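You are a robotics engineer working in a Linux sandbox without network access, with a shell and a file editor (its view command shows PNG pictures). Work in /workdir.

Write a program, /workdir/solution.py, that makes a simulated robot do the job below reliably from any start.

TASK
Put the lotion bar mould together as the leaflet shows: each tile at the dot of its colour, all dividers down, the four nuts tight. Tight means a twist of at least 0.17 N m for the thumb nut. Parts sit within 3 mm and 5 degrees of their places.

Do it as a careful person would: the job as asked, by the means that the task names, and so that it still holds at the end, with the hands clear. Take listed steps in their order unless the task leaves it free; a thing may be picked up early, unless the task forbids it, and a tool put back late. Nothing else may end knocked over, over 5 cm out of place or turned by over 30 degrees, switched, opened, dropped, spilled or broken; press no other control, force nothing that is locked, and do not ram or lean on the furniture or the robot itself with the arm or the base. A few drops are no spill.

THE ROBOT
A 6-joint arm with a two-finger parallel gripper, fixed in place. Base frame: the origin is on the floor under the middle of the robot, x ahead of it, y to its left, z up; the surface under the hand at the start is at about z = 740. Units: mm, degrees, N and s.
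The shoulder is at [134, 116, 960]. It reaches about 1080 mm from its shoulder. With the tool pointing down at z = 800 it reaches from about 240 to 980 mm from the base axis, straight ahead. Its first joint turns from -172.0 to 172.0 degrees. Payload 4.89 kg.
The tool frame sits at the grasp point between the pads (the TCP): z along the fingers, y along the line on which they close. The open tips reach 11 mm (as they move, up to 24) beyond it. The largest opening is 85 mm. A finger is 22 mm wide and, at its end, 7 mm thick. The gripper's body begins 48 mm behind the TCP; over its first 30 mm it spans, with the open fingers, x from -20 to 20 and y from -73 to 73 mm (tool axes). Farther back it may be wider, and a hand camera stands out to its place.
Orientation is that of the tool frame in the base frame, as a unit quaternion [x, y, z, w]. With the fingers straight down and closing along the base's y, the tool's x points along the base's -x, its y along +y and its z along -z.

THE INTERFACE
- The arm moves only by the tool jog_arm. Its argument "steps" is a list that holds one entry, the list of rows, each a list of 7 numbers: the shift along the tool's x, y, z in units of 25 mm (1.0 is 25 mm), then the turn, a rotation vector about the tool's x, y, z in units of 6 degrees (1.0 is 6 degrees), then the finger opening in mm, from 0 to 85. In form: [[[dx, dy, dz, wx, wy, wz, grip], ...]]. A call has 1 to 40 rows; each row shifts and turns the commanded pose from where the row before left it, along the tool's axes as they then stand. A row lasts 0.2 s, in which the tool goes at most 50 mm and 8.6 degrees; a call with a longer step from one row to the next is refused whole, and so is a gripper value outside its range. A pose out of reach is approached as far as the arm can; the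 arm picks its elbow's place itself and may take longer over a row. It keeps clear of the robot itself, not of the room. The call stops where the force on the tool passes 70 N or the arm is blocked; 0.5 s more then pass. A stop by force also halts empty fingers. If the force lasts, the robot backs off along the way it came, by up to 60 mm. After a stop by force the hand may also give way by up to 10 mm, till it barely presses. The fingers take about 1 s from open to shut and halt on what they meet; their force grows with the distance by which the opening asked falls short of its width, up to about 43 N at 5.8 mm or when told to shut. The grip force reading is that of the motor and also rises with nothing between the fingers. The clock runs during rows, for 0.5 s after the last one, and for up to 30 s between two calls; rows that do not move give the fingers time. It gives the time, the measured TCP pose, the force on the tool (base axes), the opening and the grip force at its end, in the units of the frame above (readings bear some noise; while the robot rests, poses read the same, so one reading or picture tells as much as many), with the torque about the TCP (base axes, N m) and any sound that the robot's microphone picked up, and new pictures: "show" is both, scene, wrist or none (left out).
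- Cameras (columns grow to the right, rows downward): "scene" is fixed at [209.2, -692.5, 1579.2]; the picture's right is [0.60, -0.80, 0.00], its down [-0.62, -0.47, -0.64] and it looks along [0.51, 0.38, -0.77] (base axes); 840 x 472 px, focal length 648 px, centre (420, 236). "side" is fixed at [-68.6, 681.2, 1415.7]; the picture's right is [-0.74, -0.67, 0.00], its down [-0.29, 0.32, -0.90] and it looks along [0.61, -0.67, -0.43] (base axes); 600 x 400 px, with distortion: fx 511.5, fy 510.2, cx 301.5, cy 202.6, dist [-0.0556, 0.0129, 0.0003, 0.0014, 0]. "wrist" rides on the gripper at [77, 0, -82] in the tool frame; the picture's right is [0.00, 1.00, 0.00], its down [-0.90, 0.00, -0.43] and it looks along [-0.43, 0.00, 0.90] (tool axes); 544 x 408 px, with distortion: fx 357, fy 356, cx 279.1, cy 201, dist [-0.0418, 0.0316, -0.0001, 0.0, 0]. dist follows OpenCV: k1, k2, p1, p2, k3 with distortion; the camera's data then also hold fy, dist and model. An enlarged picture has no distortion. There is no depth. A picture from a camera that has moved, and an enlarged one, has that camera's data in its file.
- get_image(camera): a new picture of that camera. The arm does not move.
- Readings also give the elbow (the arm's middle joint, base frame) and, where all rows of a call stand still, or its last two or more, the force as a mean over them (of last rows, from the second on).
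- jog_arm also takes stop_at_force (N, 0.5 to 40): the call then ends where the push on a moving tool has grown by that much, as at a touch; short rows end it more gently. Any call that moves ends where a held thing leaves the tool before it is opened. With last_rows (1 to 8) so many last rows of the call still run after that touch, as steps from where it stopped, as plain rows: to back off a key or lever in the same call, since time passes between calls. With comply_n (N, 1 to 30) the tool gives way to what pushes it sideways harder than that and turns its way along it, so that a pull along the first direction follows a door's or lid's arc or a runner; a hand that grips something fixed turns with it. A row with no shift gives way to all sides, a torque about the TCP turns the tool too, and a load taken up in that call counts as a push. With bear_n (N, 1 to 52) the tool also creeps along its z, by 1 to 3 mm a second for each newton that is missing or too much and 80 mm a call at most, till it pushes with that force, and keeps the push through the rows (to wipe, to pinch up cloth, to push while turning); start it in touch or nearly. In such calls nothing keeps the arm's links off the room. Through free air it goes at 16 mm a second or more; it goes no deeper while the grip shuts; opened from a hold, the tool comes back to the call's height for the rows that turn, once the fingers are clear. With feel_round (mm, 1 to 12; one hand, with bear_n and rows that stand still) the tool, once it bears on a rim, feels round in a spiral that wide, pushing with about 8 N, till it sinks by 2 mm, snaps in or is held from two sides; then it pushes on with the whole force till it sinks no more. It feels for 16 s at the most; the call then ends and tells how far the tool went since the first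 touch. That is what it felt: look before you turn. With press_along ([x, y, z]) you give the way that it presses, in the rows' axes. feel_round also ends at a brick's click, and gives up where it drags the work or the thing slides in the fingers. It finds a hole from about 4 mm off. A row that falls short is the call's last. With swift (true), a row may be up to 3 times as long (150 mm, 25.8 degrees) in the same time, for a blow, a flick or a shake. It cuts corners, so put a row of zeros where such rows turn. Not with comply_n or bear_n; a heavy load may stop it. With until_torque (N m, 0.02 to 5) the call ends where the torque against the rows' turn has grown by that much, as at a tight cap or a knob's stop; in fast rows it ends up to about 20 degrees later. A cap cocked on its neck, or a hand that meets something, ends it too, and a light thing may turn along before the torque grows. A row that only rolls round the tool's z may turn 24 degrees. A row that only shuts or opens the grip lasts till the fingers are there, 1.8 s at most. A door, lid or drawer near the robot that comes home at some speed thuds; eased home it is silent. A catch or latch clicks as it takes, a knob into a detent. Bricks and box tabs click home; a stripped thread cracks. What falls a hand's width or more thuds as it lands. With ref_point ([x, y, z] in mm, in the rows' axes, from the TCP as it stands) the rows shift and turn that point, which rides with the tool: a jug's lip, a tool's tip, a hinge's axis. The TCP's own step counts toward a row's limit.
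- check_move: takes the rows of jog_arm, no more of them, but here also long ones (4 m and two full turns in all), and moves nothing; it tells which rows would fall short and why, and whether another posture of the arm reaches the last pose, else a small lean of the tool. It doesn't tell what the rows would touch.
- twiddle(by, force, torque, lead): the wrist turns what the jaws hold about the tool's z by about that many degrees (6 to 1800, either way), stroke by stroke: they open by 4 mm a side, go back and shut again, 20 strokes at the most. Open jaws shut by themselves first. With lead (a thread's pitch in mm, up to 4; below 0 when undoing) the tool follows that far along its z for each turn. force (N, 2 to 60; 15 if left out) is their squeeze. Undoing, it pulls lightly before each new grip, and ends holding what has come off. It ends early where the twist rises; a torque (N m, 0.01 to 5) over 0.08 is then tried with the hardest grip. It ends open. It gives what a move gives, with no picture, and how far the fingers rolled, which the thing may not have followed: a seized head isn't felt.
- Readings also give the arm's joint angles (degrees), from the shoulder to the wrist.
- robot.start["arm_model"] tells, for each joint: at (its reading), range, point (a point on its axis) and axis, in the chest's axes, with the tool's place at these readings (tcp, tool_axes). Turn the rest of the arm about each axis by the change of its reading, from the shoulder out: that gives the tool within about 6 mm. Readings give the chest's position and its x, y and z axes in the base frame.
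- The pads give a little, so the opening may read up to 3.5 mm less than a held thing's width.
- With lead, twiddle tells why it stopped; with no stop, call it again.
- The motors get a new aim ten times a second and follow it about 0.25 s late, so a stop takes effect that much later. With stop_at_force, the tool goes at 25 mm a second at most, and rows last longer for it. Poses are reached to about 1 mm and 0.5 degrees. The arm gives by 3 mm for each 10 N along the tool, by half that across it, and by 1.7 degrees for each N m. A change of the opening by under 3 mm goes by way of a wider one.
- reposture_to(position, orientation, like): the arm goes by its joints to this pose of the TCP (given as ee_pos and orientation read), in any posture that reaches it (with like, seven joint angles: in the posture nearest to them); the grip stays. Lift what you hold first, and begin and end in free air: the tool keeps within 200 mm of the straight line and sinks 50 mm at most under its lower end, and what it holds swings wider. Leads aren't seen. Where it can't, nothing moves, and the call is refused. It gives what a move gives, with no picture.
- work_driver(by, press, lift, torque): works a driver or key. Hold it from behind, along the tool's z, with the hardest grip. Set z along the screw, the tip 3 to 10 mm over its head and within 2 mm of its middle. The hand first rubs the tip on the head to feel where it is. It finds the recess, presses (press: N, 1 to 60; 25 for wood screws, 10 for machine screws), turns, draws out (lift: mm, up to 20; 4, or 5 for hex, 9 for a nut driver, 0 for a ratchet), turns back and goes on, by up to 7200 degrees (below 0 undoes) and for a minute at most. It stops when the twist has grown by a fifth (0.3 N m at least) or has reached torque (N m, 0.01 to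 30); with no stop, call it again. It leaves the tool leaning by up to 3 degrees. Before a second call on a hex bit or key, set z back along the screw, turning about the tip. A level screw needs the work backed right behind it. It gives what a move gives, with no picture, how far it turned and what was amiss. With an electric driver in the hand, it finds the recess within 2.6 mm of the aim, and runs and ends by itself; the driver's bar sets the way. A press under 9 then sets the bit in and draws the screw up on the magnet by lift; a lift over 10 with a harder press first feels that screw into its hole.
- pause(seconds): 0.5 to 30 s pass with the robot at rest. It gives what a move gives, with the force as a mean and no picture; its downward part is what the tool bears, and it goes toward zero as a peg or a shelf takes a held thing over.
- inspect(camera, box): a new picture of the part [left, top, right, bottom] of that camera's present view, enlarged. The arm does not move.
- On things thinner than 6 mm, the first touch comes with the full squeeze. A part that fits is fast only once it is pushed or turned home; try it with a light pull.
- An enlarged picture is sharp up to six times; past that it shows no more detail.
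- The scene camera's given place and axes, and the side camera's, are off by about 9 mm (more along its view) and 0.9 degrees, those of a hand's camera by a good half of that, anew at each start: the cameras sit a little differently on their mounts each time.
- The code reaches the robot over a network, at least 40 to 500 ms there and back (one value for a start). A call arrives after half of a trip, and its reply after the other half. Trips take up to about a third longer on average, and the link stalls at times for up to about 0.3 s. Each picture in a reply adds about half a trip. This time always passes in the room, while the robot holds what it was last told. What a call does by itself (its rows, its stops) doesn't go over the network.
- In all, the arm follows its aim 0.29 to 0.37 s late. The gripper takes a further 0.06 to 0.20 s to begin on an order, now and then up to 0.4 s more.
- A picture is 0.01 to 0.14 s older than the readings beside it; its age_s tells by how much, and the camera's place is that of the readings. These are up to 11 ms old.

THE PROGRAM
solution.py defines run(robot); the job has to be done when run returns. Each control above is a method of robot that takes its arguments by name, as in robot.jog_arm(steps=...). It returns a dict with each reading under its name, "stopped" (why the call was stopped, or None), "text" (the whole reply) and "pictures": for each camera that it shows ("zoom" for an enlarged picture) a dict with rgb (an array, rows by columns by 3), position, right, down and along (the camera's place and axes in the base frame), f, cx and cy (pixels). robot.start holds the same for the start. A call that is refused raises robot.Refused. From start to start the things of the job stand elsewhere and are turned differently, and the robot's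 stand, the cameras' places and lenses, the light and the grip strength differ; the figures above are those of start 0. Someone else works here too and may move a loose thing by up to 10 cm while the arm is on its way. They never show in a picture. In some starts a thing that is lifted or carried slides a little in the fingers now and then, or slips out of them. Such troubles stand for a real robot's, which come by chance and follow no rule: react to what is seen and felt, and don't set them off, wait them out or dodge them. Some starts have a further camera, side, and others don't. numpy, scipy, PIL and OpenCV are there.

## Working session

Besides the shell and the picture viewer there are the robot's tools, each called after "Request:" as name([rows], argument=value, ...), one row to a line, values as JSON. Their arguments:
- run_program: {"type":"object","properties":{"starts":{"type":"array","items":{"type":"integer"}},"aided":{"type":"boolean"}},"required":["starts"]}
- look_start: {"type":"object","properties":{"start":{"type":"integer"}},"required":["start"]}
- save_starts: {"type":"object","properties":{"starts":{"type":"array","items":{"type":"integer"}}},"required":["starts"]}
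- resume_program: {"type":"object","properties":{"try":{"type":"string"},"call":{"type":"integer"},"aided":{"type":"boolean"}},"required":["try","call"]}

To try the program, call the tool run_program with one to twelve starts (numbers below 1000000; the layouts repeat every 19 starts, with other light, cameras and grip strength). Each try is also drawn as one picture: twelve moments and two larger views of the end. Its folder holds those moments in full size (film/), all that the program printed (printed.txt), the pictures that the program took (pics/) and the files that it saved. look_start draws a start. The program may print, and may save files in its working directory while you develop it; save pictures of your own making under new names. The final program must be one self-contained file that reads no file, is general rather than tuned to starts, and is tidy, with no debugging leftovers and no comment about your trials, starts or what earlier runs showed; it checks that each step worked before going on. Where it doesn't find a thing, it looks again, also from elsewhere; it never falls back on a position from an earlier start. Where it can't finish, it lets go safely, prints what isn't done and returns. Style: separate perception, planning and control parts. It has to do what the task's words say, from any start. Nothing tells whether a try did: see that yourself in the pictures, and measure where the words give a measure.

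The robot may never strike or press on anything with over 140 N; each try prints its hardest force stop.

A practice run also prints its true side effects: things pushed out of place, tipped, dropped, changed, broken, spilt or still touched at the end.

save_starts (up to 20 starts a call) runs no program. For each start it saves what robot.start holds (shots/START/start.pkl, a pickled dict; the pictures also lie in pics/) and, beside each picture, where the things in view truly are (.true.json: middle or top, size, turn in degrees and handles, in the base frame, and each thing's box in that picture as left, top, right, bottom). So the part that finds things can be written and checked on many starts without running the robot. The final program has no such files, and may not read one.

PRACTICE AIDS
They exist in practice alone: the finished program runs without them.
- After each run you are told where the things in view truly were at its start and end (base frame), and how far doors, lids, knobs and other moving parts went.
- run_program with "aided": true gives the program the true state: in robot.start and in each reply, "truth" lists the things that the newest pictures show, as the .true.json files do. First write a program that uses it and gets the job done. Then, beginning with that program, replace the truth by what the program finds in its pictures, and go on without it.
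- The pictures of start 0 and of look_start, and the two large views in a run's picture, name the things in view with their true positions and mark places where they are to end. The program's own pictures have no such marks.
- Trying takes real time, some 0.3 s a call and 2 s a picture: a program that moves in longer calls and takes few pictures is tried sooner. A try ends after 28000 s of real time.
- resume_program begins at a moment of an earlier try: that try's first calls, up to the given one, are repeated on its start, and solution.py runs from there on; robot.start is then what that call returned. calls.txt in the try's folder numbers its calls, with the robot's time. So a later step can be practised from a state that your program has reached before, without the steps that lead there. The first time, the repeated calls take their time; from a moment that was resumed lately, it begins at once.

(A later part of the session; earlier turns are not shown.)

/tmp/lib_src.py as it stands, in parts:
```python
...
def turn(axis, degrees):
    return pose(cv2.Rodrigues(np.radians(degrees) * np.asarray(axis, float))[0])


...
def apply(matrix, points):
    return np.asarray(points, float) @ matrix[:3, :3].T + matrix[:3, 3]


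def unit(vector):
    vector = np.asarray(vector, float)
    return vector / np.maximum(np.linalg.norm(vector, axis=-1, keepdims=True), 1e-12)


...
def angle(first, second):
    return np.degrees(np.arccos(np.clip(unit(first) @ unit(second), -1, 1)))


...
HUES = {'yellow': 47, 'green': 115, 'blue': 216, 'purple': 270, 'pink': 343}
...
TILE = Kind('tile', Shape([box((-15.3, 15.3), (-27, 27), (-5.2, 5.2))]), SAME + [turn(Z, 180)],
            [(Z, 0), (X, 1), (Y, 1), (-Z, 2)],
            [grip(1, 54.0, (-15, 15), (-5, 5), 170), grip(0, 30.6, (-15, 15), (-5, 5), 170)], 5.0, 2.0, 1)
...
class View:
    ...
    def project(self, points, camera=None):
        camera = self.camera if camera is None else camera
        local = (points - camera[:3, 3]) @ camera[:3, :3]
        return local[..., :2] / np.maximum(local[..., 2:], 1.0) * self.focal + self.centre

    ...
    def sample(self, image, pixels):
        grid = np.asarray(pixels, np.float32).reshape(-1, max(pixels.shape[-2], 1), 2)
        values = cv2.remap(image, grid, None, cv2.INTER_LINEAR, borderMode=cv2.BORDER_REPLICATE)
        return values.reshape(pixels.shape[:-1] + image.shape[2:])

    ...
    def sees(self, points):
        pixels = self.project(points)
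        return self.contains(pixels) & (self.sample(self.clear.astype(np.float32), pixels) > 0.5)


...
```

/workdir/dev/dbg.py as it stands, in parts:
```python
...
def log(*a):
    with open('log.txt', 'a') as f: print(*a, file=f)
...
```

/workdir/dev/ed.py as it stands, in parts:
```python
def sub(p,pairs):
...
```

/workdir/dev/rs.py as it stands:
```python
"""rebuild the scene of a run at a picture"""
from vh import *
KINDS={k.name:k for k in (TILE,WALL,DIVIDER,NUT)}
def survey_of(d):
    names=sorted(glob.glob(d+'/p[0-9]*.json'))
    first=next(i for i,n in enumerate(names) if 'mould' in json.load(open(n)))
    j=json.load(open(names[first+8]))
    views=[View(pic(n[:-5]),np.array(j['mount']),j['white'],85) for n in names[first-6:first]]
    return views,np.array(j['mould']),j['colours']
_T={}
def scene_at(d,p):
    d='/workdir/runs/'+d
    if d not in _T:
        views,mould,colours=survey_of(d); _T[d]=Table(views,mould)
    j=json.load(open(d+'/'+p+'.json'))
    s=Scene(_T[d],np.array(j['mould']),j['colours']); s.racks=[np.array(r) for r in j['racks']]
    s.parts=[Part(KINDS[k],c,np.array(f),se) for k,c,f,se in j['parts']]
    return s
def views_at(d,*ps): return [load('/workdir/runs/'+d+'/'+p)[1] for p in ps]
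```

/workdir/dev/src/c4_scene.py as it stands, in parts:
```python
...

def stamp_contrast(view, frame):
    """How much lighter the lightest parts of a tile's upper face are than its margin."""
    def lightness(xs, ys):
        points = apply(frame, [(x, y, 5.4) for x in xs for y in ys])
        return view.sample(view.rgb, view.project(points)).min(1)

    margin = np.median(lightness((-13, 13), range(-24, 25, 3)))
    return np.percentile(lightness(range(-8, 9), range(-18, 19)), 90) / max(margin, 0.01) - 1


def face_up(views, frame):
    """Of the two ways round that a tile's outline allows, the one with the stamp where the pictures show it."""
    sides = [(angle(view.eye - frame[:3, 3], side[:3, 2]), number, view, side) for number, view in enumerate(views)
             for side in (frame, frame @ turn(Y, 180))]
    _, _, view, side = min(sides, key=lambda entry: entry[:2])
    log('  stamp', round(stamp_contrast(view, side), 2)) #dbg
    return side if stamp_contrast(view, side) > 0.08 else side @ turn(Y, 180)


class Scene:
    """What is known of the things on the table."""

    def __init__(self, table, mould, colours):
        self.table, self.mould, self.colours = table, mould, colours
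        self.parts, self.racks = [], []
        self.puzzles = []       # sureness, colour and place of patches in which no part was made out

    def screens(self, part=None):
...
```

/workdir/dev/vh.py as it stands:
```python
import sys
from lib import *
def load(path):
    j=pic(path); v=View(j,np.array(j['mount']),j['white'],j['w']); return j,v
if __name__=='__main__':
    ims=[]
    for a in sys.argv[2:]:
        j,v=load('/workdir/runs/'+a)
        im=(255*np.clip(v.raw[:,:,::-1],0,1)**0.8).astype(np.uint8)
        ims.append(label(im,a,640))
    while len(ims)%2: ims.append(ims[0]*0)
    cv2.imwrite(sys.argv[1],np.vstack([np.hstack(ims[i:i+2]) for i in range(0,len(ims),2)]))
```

```bash
cd /workdir/dev; cat src/c1_view.py src/c2_fit.py src/c3_table.py
```

```text
# ======================================================================================================
# Perception
# ======================================================================================================

class View:
    """An undistorted picture of the hand camera. `mount` is the camera's true pose on the tool."""

    def __init__(self, picture, mount=CAMERA, white=(1, 1, 1), opening=85.0):
        axes = np.column_stack([picture['right'], picture['down'], picture['along']])
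        self.tool = pose(Rotation.from_matrix(axes).as_matrix(), picture['position']) @ inverse(CAMERA)
        self.focal = picture['f']
        self.centre = np.array([picture['cx'], picture['cy']]) - 0.5
        self.raw = np.asarray(picture['rgb'], np.float32) / 255
        self.size = np.array(self.raw.shape[1::-1])
        self.opening = opening
        self.adjust(mount, white)

    def adjust(self, mount, white):
        self.camera = self.tool @ mount
        self.eye = self.camera[:3, 3]
        self.rgb = cv2.GaussianBlur(self.raw, (0, 0), 0.7) / np.float32(white)
        self.hue, self.saturation, self.value = cv2.split(cv2.cvtColor(self.rgb, cv2.COLOR_RGB2HSV))
        self.maps = {}

    def project(self, points, camera=None):
        camera = self.camera if camera is None else camera
        local = (points - camera[:3, 3]) @ camera[:3, :3]
        return local[..., :2] / np.maximum(local[..., 2:], 1.0) * self.focal + self.centre

    def rays(self, pixels):
        flat = (np.asarray(pixels, float) - self.centre) / self.focal
        return np.concatenate([flat, np.ones(flat.shape[:-1] + (1,))], -1) @ self.camera[:3, :3].T

    def on_level(self, pixels, height):
        rays = self.rays(pixels)
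        return self.eye + rays * (height - self.eye[2]) / np.minimum(rays[..., 2:], -1e-3)

    def scale(self, point):
        """Pixels per mm at a point."""
        return self.focal / max(apply(inverse(self.camera), point)[2], 1.0)

    def contains(self, pixels, border=2):
        return np.all((pixels >= border) & (pixels <= self.size - 1 - border), -1)

    def sample(self, image, pixels):
        grid = np.asarray(pixels, np.float32).reshape(-1, max(pixels.shape[-2], 1), 2)
        values = cv2.remap(image, grid, None, cv2.INTER_LINEAR, borderMode=cv2.BORDER_REPLICATE)
        return values.reshape(pixels.shape[:-1] + image.shape[2:])

    def likeness(self, colour):
        """How well each pixel fits a named colour, from 0 to 1."""
        if colour not in self.maps:
            self.maps[colour] = colour_likeness(colour, self.hue, self.saturation, self.value)
        return self.maps[colour]

    def mask(self, colour):
        return self.likeness(colour) > 0.5

    def pixels_for(self, length):
        """How many pixels a length on the table takes up in the picture's middle."""
        return int(np.clip(length * self.scale(self.on_level(self.centre, TABLE_HEIGHT)), 1, 200))

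    def closing(self, image, length):
        """An image with its dark patches of up to some length filled in."""
        return cv2.morphologyEx(image, cv2.MORPH_CLOSE, np.ones((self.pixels_for(length) | 1,) * 2))

    def dim(self):
        """The pixels that are darker than those around them."""
        smooth = cv2.GaussianBlur(self.raw[..., 1], (0, 0), 1.5)
        return smooth < 0.87 * self.closing(smooth, 60)

    def fingers(self):
        return finger_solids(round(self.opening)), self.tool, 0.6

    def cover(self, solids, frame, grow=0):
        """The pixels that some solids take up, grown by so many pixels."""
        mask = np.zeros(self.raw.shape[:2], np.uint8)
        for solid in solids:
            corners = apply(frame, solid.corners)
            if apply(inverse(self.camera), corners)[:, 2].max() > 20:
                fill(mask, self.project(corners))
        return cv2.dilate(mask, np.ones((2 * grow + 1,) * 2)) > 0

    def clear(self):
        """The pixels that the fingers leave free."""
        return ~self.cover(*self.fingers()[:2], grow=5)

    def sees(self, points):
        pixels = self.project(points)
        return self.contains(pixels) & (self.sample(self.clear.astype(np.float32), pixels) > 0.5)


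def fill(image, pixels, value=1):
    """Paint the convex hull of some pixels."""
    cv2.fillConvexPoly(image, cv2.convexHull(np.int32(np.clip(pixels, -8000, 8000) * 16)), value, shift=4)


def ramp(values, zero, one):
    return np.clip((values - zero) / (one - zero), 0, 1)


def colour_likeness(colour, hue, saturation, value):
    """Soft colour classes for pictures whose cast has been taken out."""
    hue = wrap(hue - 60) + 60
    if colour == 'brown':
        terms = [ramp(hue, 29, 25), ramp(hue, 0, 8), ramp(saturation, 0.14, 0.24), ramp(value, 0.8, 0.6)]
        side = [ramp(hue, 34, 29), ramp(hue, 0, 8), ramp(saturation, 0.25, 0.35), ramp(value, 0.25, 0.18)]
        return np.maximum(np.min(terms, 0), np.min(side, 0))
    if colour == 'white':
        terms = [ramp(saturation, 0.26, 0.18), ramp(value, 0.25, 0.4),
                 np.max([ramp(np.abs(hue - 130), 50, 75), ramp(saturation, 0.04, 0.02), ramp(value, 0.72, 0.82)], 0)]
    elif colour == 'shaded':
        terms = [ramp(saturation, 0.38, 0.3), ramp(value, 0.1, 0.16), ramp(hue, 10, 20), ramp(hue, 70, 55)]
    elif colour == 'wood':
        terms = [ramp(hue, 20, 25), ramp(hue, 42, 37), ramp(saturation, 0.3, 0.38), ramp(value, 0.12, 0.18)]
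    elif colour == 'mat':
        terms = [ramp(np.abs(hue - 130), 70, 50), ramp(saturation, 0.02, 0.04), ramp(saturation, 0.26, 0.2)]
    elif colour == 'yellow':
        terms = [ramp(hue + 40 * (saturation - 0.5), 36, 41), ramp(hue, 75, 65), ramp(saturation, 0.35, 0.48),
                 ramp(value, 0.06, 0.12)]
        glare = [ramp(hue, 46, 52), ramp(hue, 85, 72), ramp(saturation, 0.06, 0.1), ramp(value, 0.82, 0.9)]
        return np.maximum(np.min(terms, 0), np.min(glare, 0))
    else:
        off = np.abs(wrap(hue - HUES[colour]))
        terms = [ramp(off, 30, 20), ramp(saturation, *((0.2, 0.3) if colour == 'green' else (0.14, 0.24))),
                 ramp(value, 0.04, 0.09)]
    return np.min(terms, 0)


def blobs(mask, least):
    """The pixel coordinates of each connected region with at least so many pixels."""
    _, labels, boxes, _ = cv2.connectedComponentsWithStats(np.uint8(mask), connectivity=4)
    for number, (left, top, width, height, size) in enumerate(boxes):
        if number and size >= least:
            yield np.argwhere(labels[top:top + height, left:left + width] == number)[:, ::-1] + (left, top)


def find_dots(view, level):
    """Colour, pixel and place of every round spot that is as large as a dot of the mould."""
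    spots = []
    for colour in HUES:
        for pixels in blobs(ndimage.binary_opening(view.mask(colour), iterations=1), 12):
            points = view.on_level(pixels, level)
            radii = 2 * np.sqrt(np.linalg.eigvalsh(np.cov(points[:, :2].T)))
            if radii[0] > 0.65 * DOT_RADIUS and radii[1] < 1.3 * DOT_RADIUS and view.contains(pixels).all():
                spots.append((colour, pixels.mean(0), points.mean(0)))
    return spots


def find_mould(view, level, known=None):
    """The mould's rough pose and its dots' colours, from five spots in an even row; None if not in view.

    Which way round it lies is told by the `known` order of the colours, or else by the grey of the bare plate.
    """
    spots = find_dots(view, level)
    places = np.array([spot[2] for spot in spots])
    for first, last in itertools.permutations(places, 2):
        if abs(np.linalg.norm(last - first) / (4 * PITCH) - 1) > 0.08:
            continue
        gaps = np.linalg.norm(np.linspace(first, last, 5)[:, None] - places, axis=2)
        colours = [spots[gap.argmin()][0] if gap.min() < 4 else None for gap in gaps]
        unseen = sorted(set(HUES) - set(colours))
        if len(unseen) > 1 or len(unseen) != colours.count(None):
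            continue
        colours = [colour or unseen[0] for colour in colours]
        frame = shift(*(first + last) / 2) @ turn(Z, heading(last - first) - 90) @ shift(*-DOTS[2])
        inside, outside = (view.sample(view.saturation, view.project(apply(frame, DOTS + [offset, 0, 0])))
                           for offset in (22, -22))
        if colours == known if known else np.median(inside) < np.median(outside):
            return frame, colours
    return None


def white_of(view, mould):
    """The camera's colour cast, read off the bare metal plate."""
    grid = np.array([[x, y, 0] for x in range(-45, 60, 8) for y in range(-90, 91, 12)])
    pixels = view.project(apply(mould, grid))
    colours = view.sample(view.raw, pixels[view.contains(pixels)])
    colours = colours[colours.max(1) < max(0.97, np.percentile(colours.max(1), 20) + 1e-3)]
    colours = colours[colours.sum(1) >= np.median(colours.sum(1))]
    return np.median(colours / colours.mean(1, keepdims=True), 0)


def dot_pixels(view, mould, colours):
    """The middle of each dot to a fraction of a pixel, by its index, from the rim where its colour fades."""
    found = {}
    spots = find_dots(view, mould[2, 3])
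    spokes = np.linspace(0, 2 * np.pi, 40, endpoint=False)
    spokes = np.column_stack([np.cos(spokes), np.sin(spokes), 0 * spokes])
    radii = np.linspace(DOT_RADIUS - 2, DOT_RADIUS + 1.6, 37)
    chroma = view.rgb - view.rgb.mean(2, keepdims=True)
    for index, (colour, expected) in enumerate(zip(colours, apply(mould, DOTS))):
        near = [place for name, _, place in spots if name == colour and np.linalg.norm(place - expected) < 30]
        if not near:
            continue
        middle = near[0]
        for _ in range(2):
            profiles = view.sample(chroma, view.project(middle + spokes[:, None] * radii[:, None]))
            slope = -np.gradient(profiles @ unit(profiles[:, :5].mean((0, 1))), axis=1)
            weight = np.maximum(slope - 0.5 * slope.max(1, keepdims=True), 0) + 1e-9
            rim = weight @ radii / weight.sum(1)
            circle = least_squares(lambda c: spokes[:, :2] @ c[:2] + c[2] - rim, [0, 0, DOT_RADIUS],
                                   loss='soft_l1', f_scale=0.1).x
            middle = middle + [circle[0], circle[1], 0]
        found[index] = view.project(middle)
    return found


def calibrate(views, mould, colours):
    """Fit the camera's mount and the mould's pose to the dots. Returns both and the misfit in mm."""
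    sightings = [(view, dot_pixels(view, mould, colours)) for view in views]
    sightings = [(view, list(dots), np.array(list(dots.values()))) for view, dots in sightings if len(dots) >= 3]
    if len(sightings) < 5:
        raise Trouble('the dots were seen too seldom to calibrate the hand camera')

    def poses(values):
        return CAMERA @ twist(values[:6]), mould @ shift(*values[6:9]) @ turn(Z, values[9])

    def misfit(values):
        mount, frame = poses(values)
        dots = apply(frame, DOTS)
        return np.concatenate([(view.project(dots[indices], view.tool @ mount) - pixels).ravel() / view.scale(dots[2])
                               for view, indices, pixels in sightings])

    fit = least_squares(misfit, least_squares(misfit, np.zeros(10)).x, loss='soft_l1', f_scale=0.15)
    return *poses(fit.x), np.sqrt(np.mean(fit.fun ** 2))


def visible_edges(view, shape, frame, screens):
    """Indices of the shape's edge points that show in a view, and which of them lie on its outline.

    `screens` are pairs of solids and their pose that may stand in the way.
    """
    eye = apply(inverse(frame), view.eye)
    facing = np.einsum('nki,ni->nk', shape.normals, unit(eye - shape.points))
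    outline = (facing > 0).sum(1) == 1
    shown = outline | (shape.sharp & (facing.min(1) > 0.08))
    shown &= view.contains(view.project(apply(frame, shape.points)), 4)
    indices = np.nonzero(shown)[0]
    for solid in shape.solids if len(shape.solids) > 1 else []:
        indices = indices[~solid.hides(shape.points[indices], eye, -0.05)]
    for solids, place, margin in screens:
        local, eye = apply(inverse(place) @ frame, shape.points), apply(inverse(place), view.eye)
        for solid in solids:
            indices = indices[~solid.hides(local[indices], eye, margin)]
    return indices, outline[indices]


def edge_offsets(view, shape, frame, indices, outline, colour, reach):
    """For each edge point: pixel, outward normal, pixels per mm, and offset and strength of the picture's edge."""
    points = apply(frame, shape.points[indices])
    pixels = view.project(points)
    tangents = unit(view.project(points + 0.1 * shape.tangents[indices] @ frame[:3, :3].T) - pixels)
    normals = tangents[:, ::-1] * [1, -1]
    outward = view.project(points + 0.1 * shape.normals[indices].sum(1) @ frame[:3, :3].T) - pixels
    normals *= np.where(np.sum(outward * normals, 1) < 0, -1, 1)[:, None]
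    scales = view.focal / apply(inverse(view.camera), points)[:, 2]
    sigma = np.maximum(reach * scales, 1.0)[:, None]
    steps = np.arange(-np.ceil(2.5 * sigma.max() + 3), np.ceil(2.5 * sigma.max() + 3.1), 0.5)
    lines = pixels[:, None] + steps[:, None] * normals[:, None]
    spread = np.clip(0.6 * scales, 1, 3)[:, None, None] * tangents[:, None]
    profiles = np.mean([view.sample(view.rgb, lines + k * spread) for k in (-1, -0.5, 0, 0.5, 1)], 0)
    slope = np.linalg.norm(np.gradient(profiles, 0.5, axis=1), axis=2)
    strength = np.tanh(slope / (0.06 * profiles.max(2) + 0.006))
    peak = (slope > np.roll(slope, 1, 1)) & (slope >= np.roll(slope, -1, 1))
    peak &= slope > 0.5 * ndimage.maximum_filter1d(slope, 13, axis=1)
    likeness = view.sample(view.likeness(colour), lines)
    inside, outside = np.roll(likeness, 5, 1), np.roll(likeness, -5, 1)
    fitting = (0.3 + inside) * np.where(outline[:, None], 1.3 - 0.8 * outside, 0.3 + outside)
    merit = peak * strength * fitting * np.exp(-0.5 * (steps / sigma) ** 2)
    best, rows = merit[:, 1:-1].argmax(1) + 1, np.arange(len(points))
    before, at, after = (slope[rows, best + k] for k in (-1, 0, 1))
    offsets = steps[best] + 0.5 * np.clip(0.5 * (before - after) / np.minimum(before - 2 * at + after, -1e-9), -1, 1)
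    return pixels, normals, scales, offsets, strength[rows, best] * (merit[rows, best] > 0.01)


def fit_edges(views, shape, colour, frame, slack, screens=(), reaches=(2.5, 1.5, 1.0, 0.6, 0.4, 0.3), axes=None):
    """Move a pose until the shape's edges lie on those of the pictures.

    `slack` is how far the pose is expected to be off, as a shift and a turn along `axes` (by default the base's).
    Returns the pose and the share of its visible edges that the pictures confirm.
    """
    pivot = pose(None if axes is None else axes[:3, :3], frame[:3, 3])
    rest, values, confirmed = inverse(pivot) @ frame, np.zeros(6), 0.0
    stiffness = 1 / np.square(np.maximum(slack, 1e-3))
    for reach in (*reaches, reaches[-1]):
        frame, blocks = pivot @ twist(values) @ rest, []
        for view in views:
            indices, outline = visible_edges(view, shape, frame, [view.fingers(), *screens])
            if len(indices) < 3:
                continue
            pixels, normals, scales, offsets, strength = edge_offsets(view, shape, frame, indices, outline, colour, reach)
            moved = [view.project(apply(pivot @ twist(values + step) @ rest, shape.points[indices])) - pixels
                     for step in 0.01 * np.eye(6)]
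            jacobian = np.einsum('kni,ni->nk', moved, normals) / 0.01 / scales[:, None]
            blocks.append((jacobian, offsets / scales, strength, np.hypot(0.15, 0.5 / scales)))
        if not blocks:
            return frame, 0.0
        jacobian, offsets, strength, noise = (np.concatenate(column) for column in zip(*blocks))
        step = np.zeros(6)
        for width in (1.5, 1.0, 0.7, 0.5, 0.5):
            misfit = offsets - jacobian @ step
            weights = 0.1 * strength / noise ** 2 / (1 + (misfit / np.maximum(width * reach, noise)) ** 2) ** 2
            step = np.linalg.solve(jacobian.T @ (jacobian * weights[:, None]) + np.diag(stiffness),
                                   jacobian.T @ (weights * offsets) - stiffness * values)
        values += step
        confirmed = np.mean(strength * np.exp(-0.5 * ((offsets - jacobian @ step) / (1.5 * noise)) ** 2))
    return pivot @ twist(values) @ rest, confirmed


def fit_in_hand(view, part, expected, screens=()):
    """The pose of a held part in the tool's frame, and how sure that is. It can only slide and turn between the pads."""
    shape = part.kind.shape

    def fit(start, slack, reaches):
        frame, confirmed = fit_edges([view], shape, part.colour, view.tool @ start, slack, screens, reaches, view.tool)
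        return inverse(view.tool) @ frame, confirmed

    firm = fit(expected, [1.0, 0.5, 0.4, 0.3, 0.8, 0.3], (1.5, 1.0, 0.6, 0.4, 0.3))
    if np.ptp(apply(expected, shape.corners)[:, 1]) < 8:
        log('  in hand', 'thin', (firm[0][:3, 3] - expected[:3, 3]).round(2), rotation_vector(firm[0] @ inverse(expected)).round(2), round(firm[1], 2)) #dbg
        return firm     # seen edge on, a thin part shows nothing of a slide
    starts = [expected]
    if firm[1] < 0.55:
        starts += [shift(x, 0, z) @ turn(Y, pitch) @ expected
                   for x, z, pitch in itertools.product((0, -5, 5), (0, 5, 10), (0, -12, 12))]
    slid = max((fit(start, [4, 0.5, 4, 0.5, 6, 0.5], (2.5, 1.5, 1.0, 0.6, 0.4, 0.3)) for start in starts),
               key=lambda result: result[1])
    for name, result in (('firm', firm), ('slid', slid)): log('  in hand', name, (result[0][:3, 3] - expected[:3, 3]).round(2), rotation_vector(result[0] @ inverse(expected)).round(2), round(result[1], 2)) #dbg
    strayed = abs(firm[0][0, 3] - expected[0, 3]) > 1.0
    return slid if slid[1] > firm[1] + (-0.03 if strayed else 0.1) else firm


class Table:
    """What a survey shows of the table: its outline, the mats on it and the leaflet that stands on it."""
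    CELL = 4.0

    def __init__(self, views, mould):
        xs, ys = (np.arange(-reach, reach, self.CELL) for reach in (560, 760))
        self.cells = np.stack(np.broadcast_arrays(xs[:, None], ys, 0.0), -1) + [*mould[:2, 3], TABLE_HEIGHT]
        wood, white = (self.share(views, colour, 0) for colour in ('wood', 'white'))
        plate = PLATE.distance(apply(inverse(mould), self.cells + 4 * Z)) < 12
        mats = self.regions(ndimage.binary_closing(self.solid((self.share(views, 'mat', MAT_THICKNESS) > 0.5) & ~plate),
                                                   iterations=6), 15000)
        top = max(self.regions(self.solid(wood > 0.55), 0), key=len)
        self.outline = self.column(top, -1e4, 1e4)
        self.fences = self.fence(cv2.boxPoints(cv2.minAreaRect(np.float32(top))))
        inside = self.outline.distance(self.cells) < 0
        self.mats = [self.column(cv2.boxPoints(cv2.minAreaRect(np.float32(mat))), 0, MAT_THICKNESS)
                     for mat in mats if self.outline.distance(np.append(mat.mean(0), 0)) < -50]
        for mat in self.mats:
            inside &= mat.distance(self.cells + 4 * Z) > 4
        sheets = self.regions(self.solid(inside & ~plate & (white > 0.3) & (wood < 0.2)), 10000)
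        self.leaflets = [self.leaflet(sheet, mould[:2, 3]) for sheet in sheets]

    def share(self, views, colour, height):
        """For each cell, the share of the views of it that show a colour."""
        cells = self.cells + height * Z
        seen = np.array([view.sees(cells) for view in views])
        shown = np.array([view.sample(view.likeness(colour), view.project(cells)) for view in views])
        return (seen * shown).sum(0) / np.maximum(seen.sum(0), 1)

    @staticmethod
    def solid(mask):
        return ndimage.binary_opening(mask, np.ones((3, 3)))

    def regions(self, mask, area):
        return [self.cells[cells[:, 1], cells[:, 0], :2] for cells in blobs(mask, area / self.CELL ** 2)]

    @staticmethod
    def column(outline, low, high):
        outline = outline[ConvexHull(outline).vertices]
        return Solid([(x, y, TABLE_HEIGHT + z) for x, y in outline for z in (low, high)])

    def fence(self, corners):
        """Blocks for whatever stands beyond the table's edges, but for the edge that the robot is at."""
        edges = sorted(zip(corners, np.roll(corners, 1, 0)), key=lambda edge: np.mean(edge, 0) @ corners.mean(0))
        blocks = []
        for first, second in edges[1:]:
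            outward = 400 * unit((first + second) / 2 - corners.mean(0))
            blocks.append(self.column(np.array([first, second, first + outward, second + outward]), 0, 700))
        return blocks

    @staticmethod
    def leaflet(sheet, viewer):
        """An A3 sheet that leans back from the edge of its patch that is nearest to the viewer."""
        hull = ConvexHull(sheet)
        lengths = np.linalg.norm(np.diff(sheet[hull.simplices], axis=1)[:, 0], axis=1)
        facing = lengths * (hull.equations[:, :2] @ viewer + hull.equations[:, 2]).clip(0)
        frame = turn(Z, heading(-hull.equations[facing.argmax(), :2]))
        depth, side = (sheet @ frame[:2, :2]).T
        front = depth.min() - 2
        sides = np.percentile(side[depth < front + 25], (0, 100)) + (-5, 5)
        profile = ((front, 0), (front + 90, 285), (front + 115, 285), (front + 210, 0))
        return Solid(apply(frame, [(x, y, TABLE_HEIGHT + z) for x, z in profile for y in sides]))

    def level(self, points):
        """The height of the table or mat under each point."""
        flat = np.asarray(points, float) * [1, 1, 0] + [0, 0, TABLE_HEIGHT + 1]
        on_mat = np.any([np.zeros(flat.shape[:-1], bool)] + [mat.distance(flat) < 0 for mat in self.mats], 0)
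        return TABLE_HEIGHT + MAT_THICKNESS * on_mat

    def barred(self, view):
        """The pixels of a view that show the leaflet or look past the table's edge."""
        if self not in view.maps:
            grid = np.stack(np.meshgrid(*(np.arange(2, size, 4) for size in view.size)), -1)
            beyond = np.uint8(self.outline.distance(view.on_level(grid, TABLE_HEIGHT)) > 0)
            view.maps[self] = (cv2.resize(beyond, view.size, interpolation=cv2.INTER_NEAREST) > 0
                               ) | view.cover(self.leaflets, pose(), view.pixels_for(10))
        return view.maps[self]

    def open_at(self, points):
        """Whether a part could lie at each point."""
        return np.all([self.outline.distance(points) < 5] + [sheet.distance(points) > 0 for sheet in self.leaflets], 0)
```

```bash
cd /workdir/runs; ls; ls 016_start1 | head -20; python3 -c "
import json
j=json.load(open('016_start1/p035.json'))
print(json.dumps(j['truth'])[:2500])"
```

```text
002_start0
003_start14
004_start14
005_start0
006_start19
006_start20
006_start21
006_start22
006_start23
006_start24
006_start25
006_start26
006_start27
006_start28
007_start29
007_start30
007_start31
007_start32
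007_start33
007_start34
007_start35
007_start36
007_start37
008_start0
009_start0
010_start0
011_start0
012_start0
013_start24
014_start39
015_start40
015_start41
015_start42
015_start43
015_start44
015_start46
015_start50
015_start52
015_start53
015_start54
015_start55
015_start56
016_start1
016_start10
016_start14
016_start16
016_start2
016_start3
016_start4
016_start5
016_start6
016_start7
016_start8
016_start9
calls.txt
film
film.png
log.txt
p001.json
p001.png
p002.json
p002.png
p003.json
p003.png
p004.json
p004.png
p005.json
p005.png
p006.json
p006.png
p007.json
p007.png
p008.json
p008.png
[{"name": "mould base", "centre": [583.0, -298.0, 766.0], "size": [250.0, 136.0, 52.0], "yaw": -90.0, "tilt": 0, "foot_top_z": [740.0, 792.0]}, {"name": "purple stamp tile", "centre": [583.0, -335.0, 753.0], "size": [31.0, 54.0, 11.0], "yaw": -90.0, "tilt": 0, "foot_top_z": [748.0, 759.0]}, {"name": "yellow stamp tile", "centre": [533.0, -578.0, 754.0], "size": [31.0, 54.0, 11.0], "yaw": -90.0, "tilt": 0, "foot_top_z": [749.0, 760.0]}, {"name": "blue stamp tile", "centre": [583.0, -372.0, 753.0], "size": [31.0, 54.0, 11.0], "yaw": -90.0, "tilt": 0, "foot_top_z": [748.0, 759.0]}, {"name": "green stamp tile", "centre": [585.0, -268.0, 758.0], "size": [31.0, 54.0, 11.0], "yaw": 58.0, "tilt": 171, "foot_top_z": [748.0, 768.0]}, {"name": "pink stamp tile", "centre": [608.0, -618.0, 754.0], "size": [31.0, 54.0, 11.0], "yaw": -90.0, "tilt": 0, "foot_top_z": [749.0, 760.0]}, {"name": "grooved wall", "centre": [623.0, -92.0, 765.0], "size": [240.0, 20.0, 33.0], "yaw": 0.0, "tilt": 0, "foot_top_z": [749.0, 782.0]}, {"name": "grooved wall", "centre": [623.0, -27.0, 765.0], "size": [240.0, 20.0, 33.0], "yaw": 0.0, "tilt": 0, "foot_top_z": [749.0, 782.0]}, {"name": "divider plate", "centre": [698.0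, -483.0, 772.0], "size": [5.0, 65.0, 47.0], "yaw": -90.0, "tilt": 0, "foot_top_z": [749.0, 796.0]}, {"name": "divider plate", "centre": [698.0, -521.0, 772.0], "size": [5.0, 65.0, 47.0], "yaw": -90.0, "tilt": 0, "foot_top_z": [749.0, 796.0]}, {"name": "divider plate", "centre": [698.0, -559.0, 772.0], "size": [5.0, 65.0, 47.0], "yaw": -90.0, "tilt": 0, "foot_top_z": [749.0, 796.0]}, {"name": "divider plate", "centre": [698.0, -597.0, 772.0], "size": [5.0, 65.0, 47.0], "yaw": -90.0, "tilt": 0, "foot_top_z": [749.0, 796.0]}, {"name": "divider plate", "centre": [698.0, -635.0, 772.0], "size": [5.0, 65.0, 47.0], "yaw": -90.0, "tilt": 0, "foot_top_z": [749.0, 796.0]}, {"name": "divider plate", "centre": [698.0, -673.0, 772.0], "size": [5.0, 65.0, 47.0], "yaw": -90.0, "tilt": 0, "foot_top_z": [749.0, 796.0]}, {"name": "thumb nut", "centre": [345.0, -143.0, 753.0], "size": [25.0, 25.0, 26.0], "yaw": -159.0, "tilt": 0, "foot_top_z": [740.0, 765.0]}, {"name": "thumb nut", "centre": [593.0, 52.0, 762.0], "size": [25.0, 25.0, 26.0], "yaw": 180.0, "tilt": 0, "foot_top_z": [749.0, 774.0]}]
```

```bash
cd /workdir/dev; export OMP_NUM_THREADS=1; cat > t_face.py <<'E'
from rs import *
# collect close views of tiles with the truth's tilt
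out=[]
for d in sorted(glob.glob('/workdir/runs/016_start*')):
    names=sorted(glob.glob(d+'/p[0-9]*.json'))
    for i,n in enumerate(names[:-2]):
        j=json.load(open(n))
        if 'parts' not in j or not j.get('truth') or j['w']<80: continue
        j2=json.load(open(names[i+1])); j3=json.load(open(names[i+2]))
        for t in j['truth']:
            if 'tile' not in t['name']: continue
            if 30<t['tilt']<150: continue
            col=t['name'].split()[0]
            c=np.array(t['centre'])
            dist=np.linalg.norm(np.array(j['position'])-c)
            if dist>300: continue
            cand=[(np.array(f),se) for jj in (j,j2,j3) for k,cc,f,se in jj.get('parts',[]) if k=='tile' and cc==col and np.linalg.norm(np.array(f)[:3,3]-c)<3]
            if not cand: continue
            f,se=cand[-1]
            if se and t['tilt']<30: continue
            out.append((n[:-5],col,f,t['tilt']))
print(len(out),sum(o[3]>90 for o in out))
pickle.dump(out,open('faces.pkl','wb'))
E
python3 t_face.py
cat > t_face2.py <<'E'
from rs import *
out=pickle.load(open('faces.pkl','rb'))
def rect(v,f):
    if (v.eye-f[:3,3])@f[:3,2]<0: f=f@turn(Y,180)
    g=np.stack(np.meshgrid(np.arange(-18,18,.4),np.arange(-30,30,.4),indexing='xy'),-1)
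    P=np.concatenate([g,np.full(g.shape[:2]+(1,),5.3)],-1)
    return v.sample(v.raw,v.project(apply(f,P))), angle(v.eye-f[:3,3],f[:3,2])
rng=np.random.default_rng(int(sys.argv[1]))
ims=[]
for under in (1,0):
    sel=[o for o in out if (o[3]>90)==under]
    sel=[sel[i] for i in sorted(rng.permutation(len(sel))[:60])]
    for n,col,f,t in sel:
        j,v=load(n)
        if not v.sees(apply(f,TILE.shape.corners)).all(): continue
        im,a=rect(v,f)
        im=(255*np.clip(im[:,:,::-1]/max(np.percentile(im,98),.3),0,1)**.8).astype(np.uint8).copy()
        cv2.putText(im,n.split('start')[1].replace('/p',':')+' %d'%a,(0,9),0,.33,(0,255,255) if under else (255,255,255),1)
        ims.append(im)
while len(ims)%16: ims.append(ims[0]*0)
cv2.imwrite('/tmp/f.png',np.vstack([np.hstack(ims[i:i+16]) for i in range(0,len(ims),16)]))
E
python3 t_face2.py 0
```

```text
833 62
```

View /tmp/f.png

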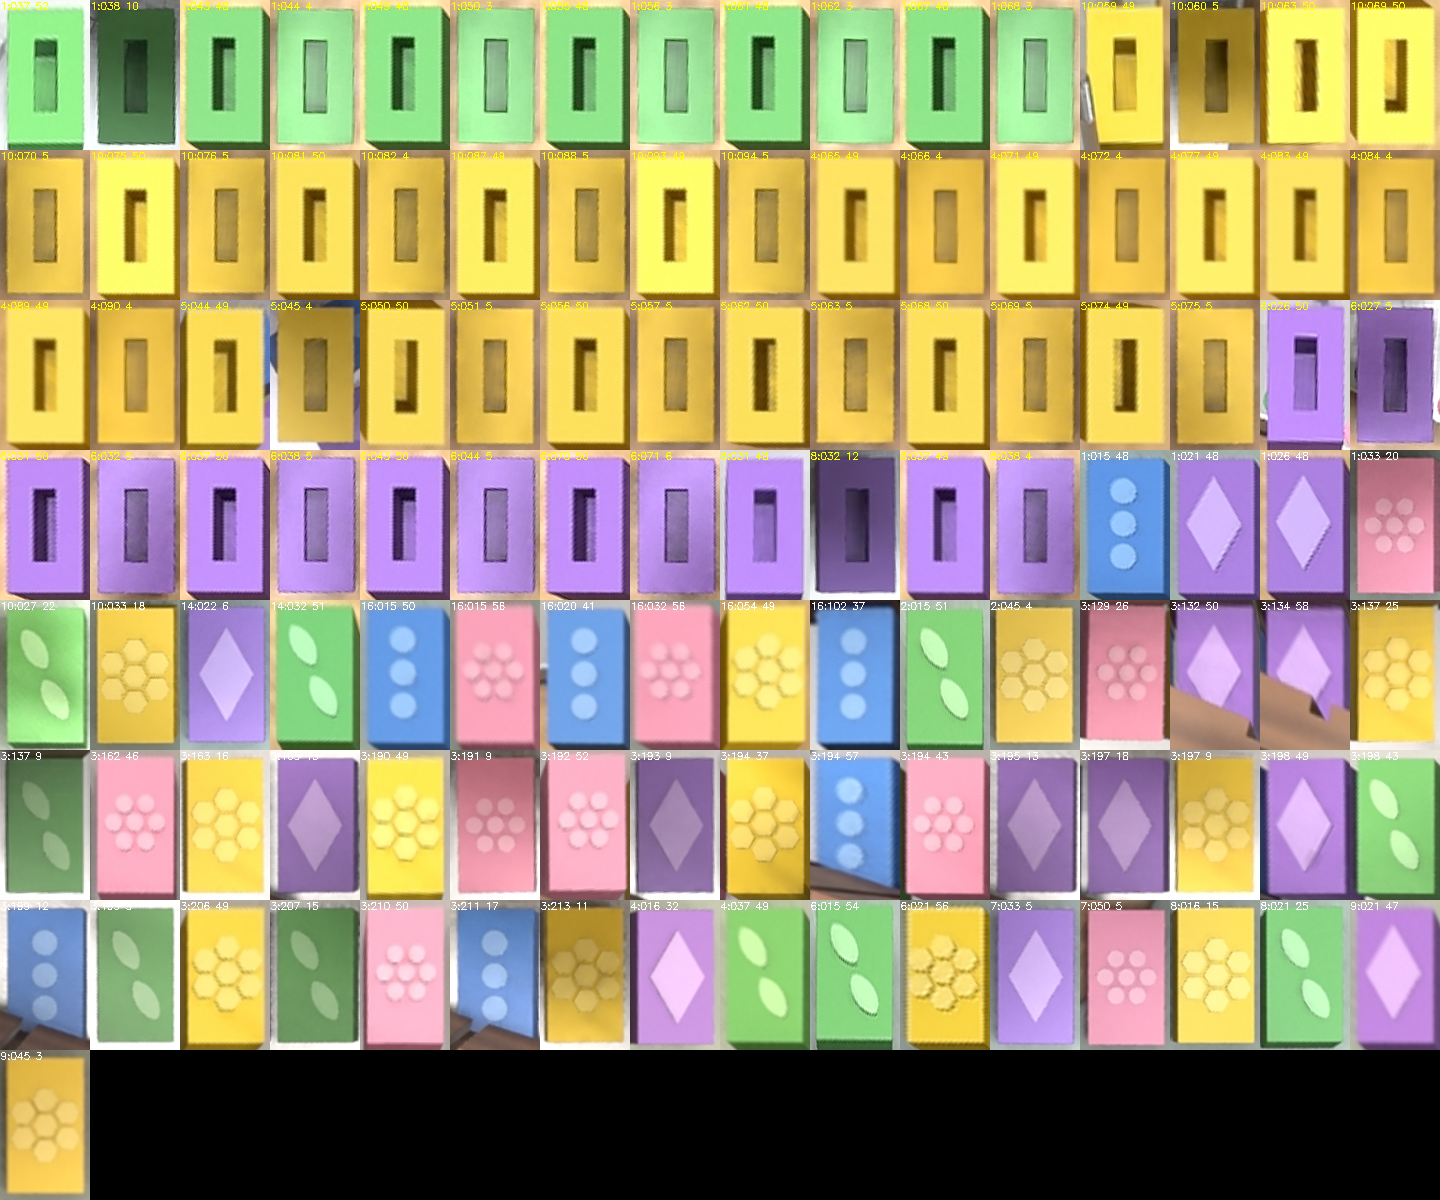

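```bash
cd /workdir/dev; export OMP_NUM_THREADS=1; cat > t_face3.py <<'E'
from rs import *
out=pickle.load(open('faces.pkl','rb'))
def meas(view,frame):
    if (view.eye-frame[:3,3])@frame[:3,2]<0: frame=frame@turn(Y,180)
    def light(xs,ys):
        points = apply(frame, [(x, y, 5.3) for x in xs for y in ys])
        return view.sample(view.rgb, view.project(points)).mean(1)
    ys=range(-12,13,2)
    a=np.log(light(range(-3,4),ys).mean()/light((-7,7),ys).mean())
    b=np.log(light((-3,3),ys)/light((-7,7),ys))
    return a,np.median(b),b.mean(),angle(view.eye-frame[:3,3],frame[:3,2])
R=[]
for n,col,f,t in out:
    j,v=load(n)
    if not v.sees(apply(f,TILE.shape.corners)).all(): continue
    R.append((n,col,t>90,*meas(v,f)))
pickle.dump(R,open('/tmp/R.pkl','wb'))
for u in (1,0):
    for col in HUES:
        A=np.array([r[3:] for r in R if r[2]==u and r[1]==col])
        if len(A): print(u,col,len(A),np.percentile(A[:,0],(0,5,50,95,100)),np.percentile(A[:,1],(0,5,50,95,100)))
print(sorted([(round(r[3],2),r[0][-14:],r[1],round(r[6])) for r in R if not r[2]])[:12])
E
python3 t_face3.py
```

```text
1 yellow 36 [-0.98 -0.92 -0.5  -0.34 -0.33] [-1.22 -1.17 -0.51 -0.35 -0.31]
1 green 12 [-0.71 -0.71 -0.47 -0.25 -0.24] [-1.57 -1.55 -0.39 -0.24 -0.23]
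1 purple 14 [-0.93 -0.9  -0.48 -0.34 -0.34] [-1.4  -1.37 -0.5  -0.36 -0.34]
0 yellow 167 [-0.01 -0.    0.02  0.03  0.04] [-0.07 -0.05 -0.01  0.02  0.04]
0 green 142 [0.05 0.07 0.09 0.11 0.13] [-0.03 -0.01  0.    0.02  0.05]
0 blue 80 [-0.13  0.03  0.17  0.19  0.2 ] [-0.01  0.    0.2   0.22  0.25]
0 purple 121 [0.02 0.07 0.13 0.14 0.17] [-0.01  0.02  0.1   0.15  0.19]
0 pink 138 [-0.08 -0.02 -0.01  0.01  0.13] [-0.05 -0.02  0.    0.03  0.09]
[(-0.13, '16_start3/p182', 'blue', 44), (-0.08, '16_start9/p016', 'pink', 21), (-0.03, '16_start4/p044', 'pink', 46), (-0.02, '16_start1/p033', 'pink', 21), (-0.02, '16_start3/p016', 'pink', 23), (-0.02, '16_start3/p129', 'pink', 26), (-0.02, '16_start3/p213', 'pink', 4), (-0.02, '16_start5/p028', 'pink', 22), (-0.02, '16_start6/p022', 'pink', 34), (-0.02, '6_start10/p016', 'pink', 22), (-0.02, '6_start10/p038', 'pink', 50), (-0.02, '6_start14/p016', 'pink', 37)]
```

```bash
cd /workdir/dev; cat > /tmp/e.py <<'E'
from ed import sub
sub('c4_scene.py',[(('def stamp_contrast','class Scene:'),'''def face_up(views, frame):
    """Of the two ways round that a tile's outline allows, the one with the dark socket where the pictures show it."""
    def lightness(view, side, xs):
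        points = apply(side, [(x, y, 5.3) for x in xs for y in range(-12, 13, 2)])
        return view.sample(view.rgb, view.project(points)).mean() + 0.01

    sides = frame, frame @ turn(Y, 180)
    votes = [sum((np.log(lightness(view, side, range(-3, 4)) / lightness(view, side, (-7, 7))).clip(-0.3, 0.05) + 0.12)
                 * max(unit(view.eye - side[:3, 3]) @ side[:3, 2], 0) ** 2 for view in views) for side in sides]
    log('  stamp', np.round(votes, 2)) #dbg
    return sides[int(np.argmax(votes))]


''')])
E
cat ed.py; PYTHONPATH=. python3 /tmp/e.py; sed -n 45,66p src/c4_scene.py; grep -v "^    jog" ../runs/016_start8/log.txt | sed -n '/purple tile/,$p' | cut -c1-200 | head -90
```

```text
def sub(p,pairs):
    p='/workdir/dev/src/'+p; s=open(p).read()
    for a,b in pairs:
        if isinstance(a,tuple):
            i=s.index(a[0]); a=s[i:s.index(a[1],i)] if a[1] else s[i:]
        assert a in s,a
        s=s.replace(a,b,1)
    open(p,'w').write(s)

def surest(parts):
    return max(parts, key=lambda part: part.sureness)


def face_up(views, frame):
    """Of the two ways round that a tile's outline allows, the one with the dark socket where the pictures show it."""
    def lightness(view, side, xs):
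        points = apply(side, [(x, y, 5.3) for x in xs for y in range(-12, 13, 2)])
        return view.sample(view.rgb, view.project(points)).mean() + 0.01

    sides = frame, frame @ turn(Y, 180)
    votes = [sum((np.log(lightness(view, side, range(-3, 4)) / lightness(view, side, (-7, 7))).clip(-0.3, 0.05) + 0.12)
                 * max(unit(view.eye - side[:3, 3]) @ side[:3, 2], 0) ** 2 for view in views) for side in sides]
    log('  stamp', np.round(votes, 2)) #dbg
    return sides[int(np.argmax(votes))]


class Scene:
    """What is known of the things on the table."""

    def __init__(self, table, mould, colours):
== fitting the purple tile 0
    p026 bias [ 1.14  0.06 -0.19]
    p027 bias [ 0.78  0.26 -0.27]
  stamp 0.66
  review False yellow [ 526.3 -377.2  754.2] ('tile', array([ 525.8, -377.4,  754.2]), array([0., 0.])) 0.99
  stamp 0.88
  review False green [ 601.9 -338.2  754.2] ('tile', array([ 601.7, -338.8,  754.2]), array([0., 0.])) 0.88
  stamp 0.49
  review True purple [ 526.8 -302.7  754.2] ('tile', array([ 527.7, -302.6,  754.2]), array([0., 0.])) 0.88
  pick [ 527.7 -302.6  754.2] w 54.0 72.0 [ 0.   0.  18.1] lean 0 to [ 584. -135.  754.]
    p028 bias [ 0.75 -0.04 -0.64]
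  before [-0.59  0.1  -0.01] [-0.    0.   -0.34] 0.95
CHAOS drop at [ 584. -135.  804.] tilt 10
!! chaos
    p029 bias [ 1.1   0.14 -0.33]
    p030 bias [ 1.19  0.34 -0.14]
  stamp 0.07
found purple [585. -88. 765.] ('tile', array([585., -89., 757.]), 0.88)
== fitting the purple tile 1
    p031 bias [ 1.18 -0.2  -0.18]
    p032 bias [ 1.13  0.3  -0.42]
  stamp 0.24
  review True purple [585.  -88.7 757.2] ('tile', array([584.3, -89.1, 757. ]), array([12.7,  0. ])) 0.74
  pick [584.3 -89.1 757. ] w 54.0 72.0 [ 0.   0.  18.1] lean 13 to [ 584. -135.  754.]
    p033 bias [ 0.72 -0.26 -0.3 ]
  before [-0.07 -0.15  0.01] [-0.    0.    0.28] 0.98
    p034 bias [ 0.87  0.15 -0.26]
  in hand firm [ 0.02 -0.02  0.05] [-0.05 -0.21  0.07] 0.83
  in hand slid [-0.2  -0.01  0.34] [-0.09 -0.63  0.13] 0.85
  track 3 0 [-0.    0.25] 0 [0.01 0.06]
  left 4.65 [0.1  0.51]
  left 4.65 [3.   0.01]
  left 4.65 [ 2.8  -0.19]
  left 4.65 [ 3.   -0.49]
  left 4.65 [ 3.   -0.49]
    p035 bias [ 0.78 -0.13 -0.27]
  in hand firm [-0.06 -0.    0.05] [-0.03 -0.13  0.04] 0.83
  in hand slid [-0.22 -0.    0.26] [-0.05 -0.4   0.08] 0.84
  track 3 0 [-0.04 -0.24] 0 [0.04 0.03]
  left 4.6 [-0.27  0.05]
  left 4.6 [ 2.83 -0.15]
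  left 4.6 [ 2.73 -0.25]
  left 4.5 [ 3.13 -0.45]
  left 4.6 [ 3.13 -0.45]
!! it does not go in
    p036 bias [ 1.04  0.34 -0.14]
  in hand firm [-0.05 -0.02  0.05] [-0.02 -0.06  0.04] 0.96
  in hand slid [-0.18 -0.02  0.22] [-0.04 -0.32  0.07] 0.96
== fitting the purple tile 2
    p037 bias [ 1.21  0.48 -0.1 ]
    p038 bias [ 0.72  0.01 -0.26]
  stamp 0.01
  review True purple [422.5 -98.2 745.7] ('tile', array([422.6, -98.1, 745.2]), array([0., 2.])) 0.94
  pick [422.6 -98.1 745.2] w 54.0 72.0 [ 14.3   0.  -18.5] lean 45 to [424. -98. 755.]
    p039 bias [ 0.71  0.2  -0.33]
  before [-0.11  0.07  0.  ] [-0.   -0.    0.02] 0.95
    p040 bias [ 0.66 -0.15  0.11]
  in hand firm [-0.21  0.    0.04] [-0.01  0.12  0.  ] 0.87
  in hand slid [-0.29  0.    0.12] [-0.01  1.43  0.  ] 0.91
    p041 bias [ 1.07  0.52 -0.45]
    p042 bias [ 0.82  0.1  -0.46]
  stamp 0.39
  stamp 0.39
  tumbled 0.0 0.0
  review True purple [424.3 -98.3 755.4] ('tile', array([423.2, -98.5, 835.5]), array([2.4, 1. ])) 0.0
  stamp 0.45
found purple [424. -97. 765.] ('tile', array([418., -98., 836.]), 0.0)
found pink [ 409. -109.  765.] None
    p043 bias [ 1.38 -0.09 -0.34]
    p044 bias [ 1.02  0.3  -0.55]
    p045 bias [ 1.11  0.3  -0.16]
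    p046 bias [ 1.23  0.26 -0.35]
    p047 bias [ 1.17  0.46 -0.19]
    p048 bias [ 1.11  0.22 -0.45]
  stamp 0.07
found purple [426. -96. 765.] ('tile', array([425., -97., 755.]), 0.45)
  stamp 0.35
found pink [ 431. -116.  765.] ('tile', array([426., -97., 755.]), 0.61)
found white [418. 180. 765.] ('divider', array([415., 187., 844.]), 0.0)
    p049 bias [ 0.75  0.54 -0.06]
    p050 bias [ 1.12  0.08 -0.16]
  stamp 1.19
  review False pink [426.3 -96.8 755.3] ('tile', array([424.6, -97.2, 755.3]), array([0., 1.])) 0.0
  stamp 1.14
  review True purple [424.9 -97.4 755.3] ('tile', array([424.7, -97. , 755.3]), array([0., 1.])) 0.94
    p051 bias [ 0.68 -0.17  0.01]
    p052 bias [ 0.72 -0.01 -0.25]
  stamp 0.22
  review False purple [424.7 -97.  755.3] ('tile', array([424.3, -98. , 755.3]), array([0., 1.])) 0.88
  review True pink [426.3 -96.8 755.3] None None
```

```bash
cd /workdir/dev; grep -v "^    jog" ../runs/016_start8/log.txt | sed -n '/p052 bias/,$p' | cut -c1-200 | head -50; python3 vh.py /tmp/a.png 016_start8/p041 016_start8/p042 016_start8/p049 016_start8/p050 016_start8/p051 016_start8/p052
```

```text
    p052 bias [ 0.72 -0.01 -0.25]
  stamp 0.22
  review False purple [424.7 -97.  755.3] ('tile', array([424.3, -98. , 755.3]), array([0., 1.])) 0.88
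  review True pink [426.3 -96.8 755.3] None None
!! there is no way to take hold of it
== fitting the purple tile 3
    p053 bias [ 0.98 -0.1  -0.29]
    p054 bias [ 0.94  0.05 -0.19]
    p055 bias [ 0.65 -0.01 -0.22]
    p056 bias [ 0.95  0.17 -0.29]
    p057 bias [ 0.98  0.11 -0.39]
    p058 bias [ 0.91  0.35 -0.39]
  stamp -0.19
found pink [ 426. -111.  765.] ('tile', array([425., -98., 755.]), 0.72)
    p059 bias [ 0.92  0.11 -0.1 ]
    p060 bias [ 0.65  0.55 -0.47]
    p061 bias [1.07 0.44 0.04]
    p062 bias [ 0.75  0.26 -0.47]
  stamp 1.1
  review False pink [425.  -97.6 755.3] ('tile', array([424.6, -97.4, 755.3]), array([0., 1.])) 0.94
  stamp 1.06
  review True purple [424.3 -98.  755.3] ('tile', array([424.2, -97.8, 755.3]), array([0., 1.])) 0.89
    p063 bias [ 0.65 -0.1  -0.37]
    p064 bias [ 0.68  0.08 -0.16]
  stamp 0.1
  review False purple [424.2 -97.8 755.3] ('tile', array([424.5, -97.5, 755.3]), array([0., 1.])) 0.97
  review True pink [424.6 -97.4 755.3] None None
!! there is no way to take hold of it
== fitting the purple tile 4
    p065 bias [ 1.24  0.15 -0.34]
    p066 bias [ 0.87  0.12 -0.47]
    p067 bias [ 0.96  0.26 -0.31]
    p068 bias [ 0.79  0.17 -0.15]
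    p069 bias [ 0.94 -0.05 -0.72]
    p070 bias [ 1.18  0.43 -0.51]
found white [418. 179. 765.] ('divider', array([413., 207., 841.]), 0.02)
    p071 bias [1.18 0.21 0.04]
    p072 bias [ 0.76  0.11 -0.41]
    p073 bias [ 1.09  0.44 -0.14]
    p074 bias [ 0.77  0.33 -0.59]
  stamp 0.07
  stamp 0.07
  tumbled 0.0 0.0
  review True purple [424.5 -97.5 755.3] ('tile', array([420.6, -96.9, 824.5]), array([1.3, 1. ])) 0.0
  stamp 0.33
found purple [424. -97. 765.] ('tile', array([420., -99., 833.]), 0.0)
found pink [ 409. -109.  765.] None
    p075 bias [ 1.    0.17 -0.08]
    p076 bias [ 0.66  0.22 -0.45]
    p077 bias [ 0.83  0.2  -0.27]
```

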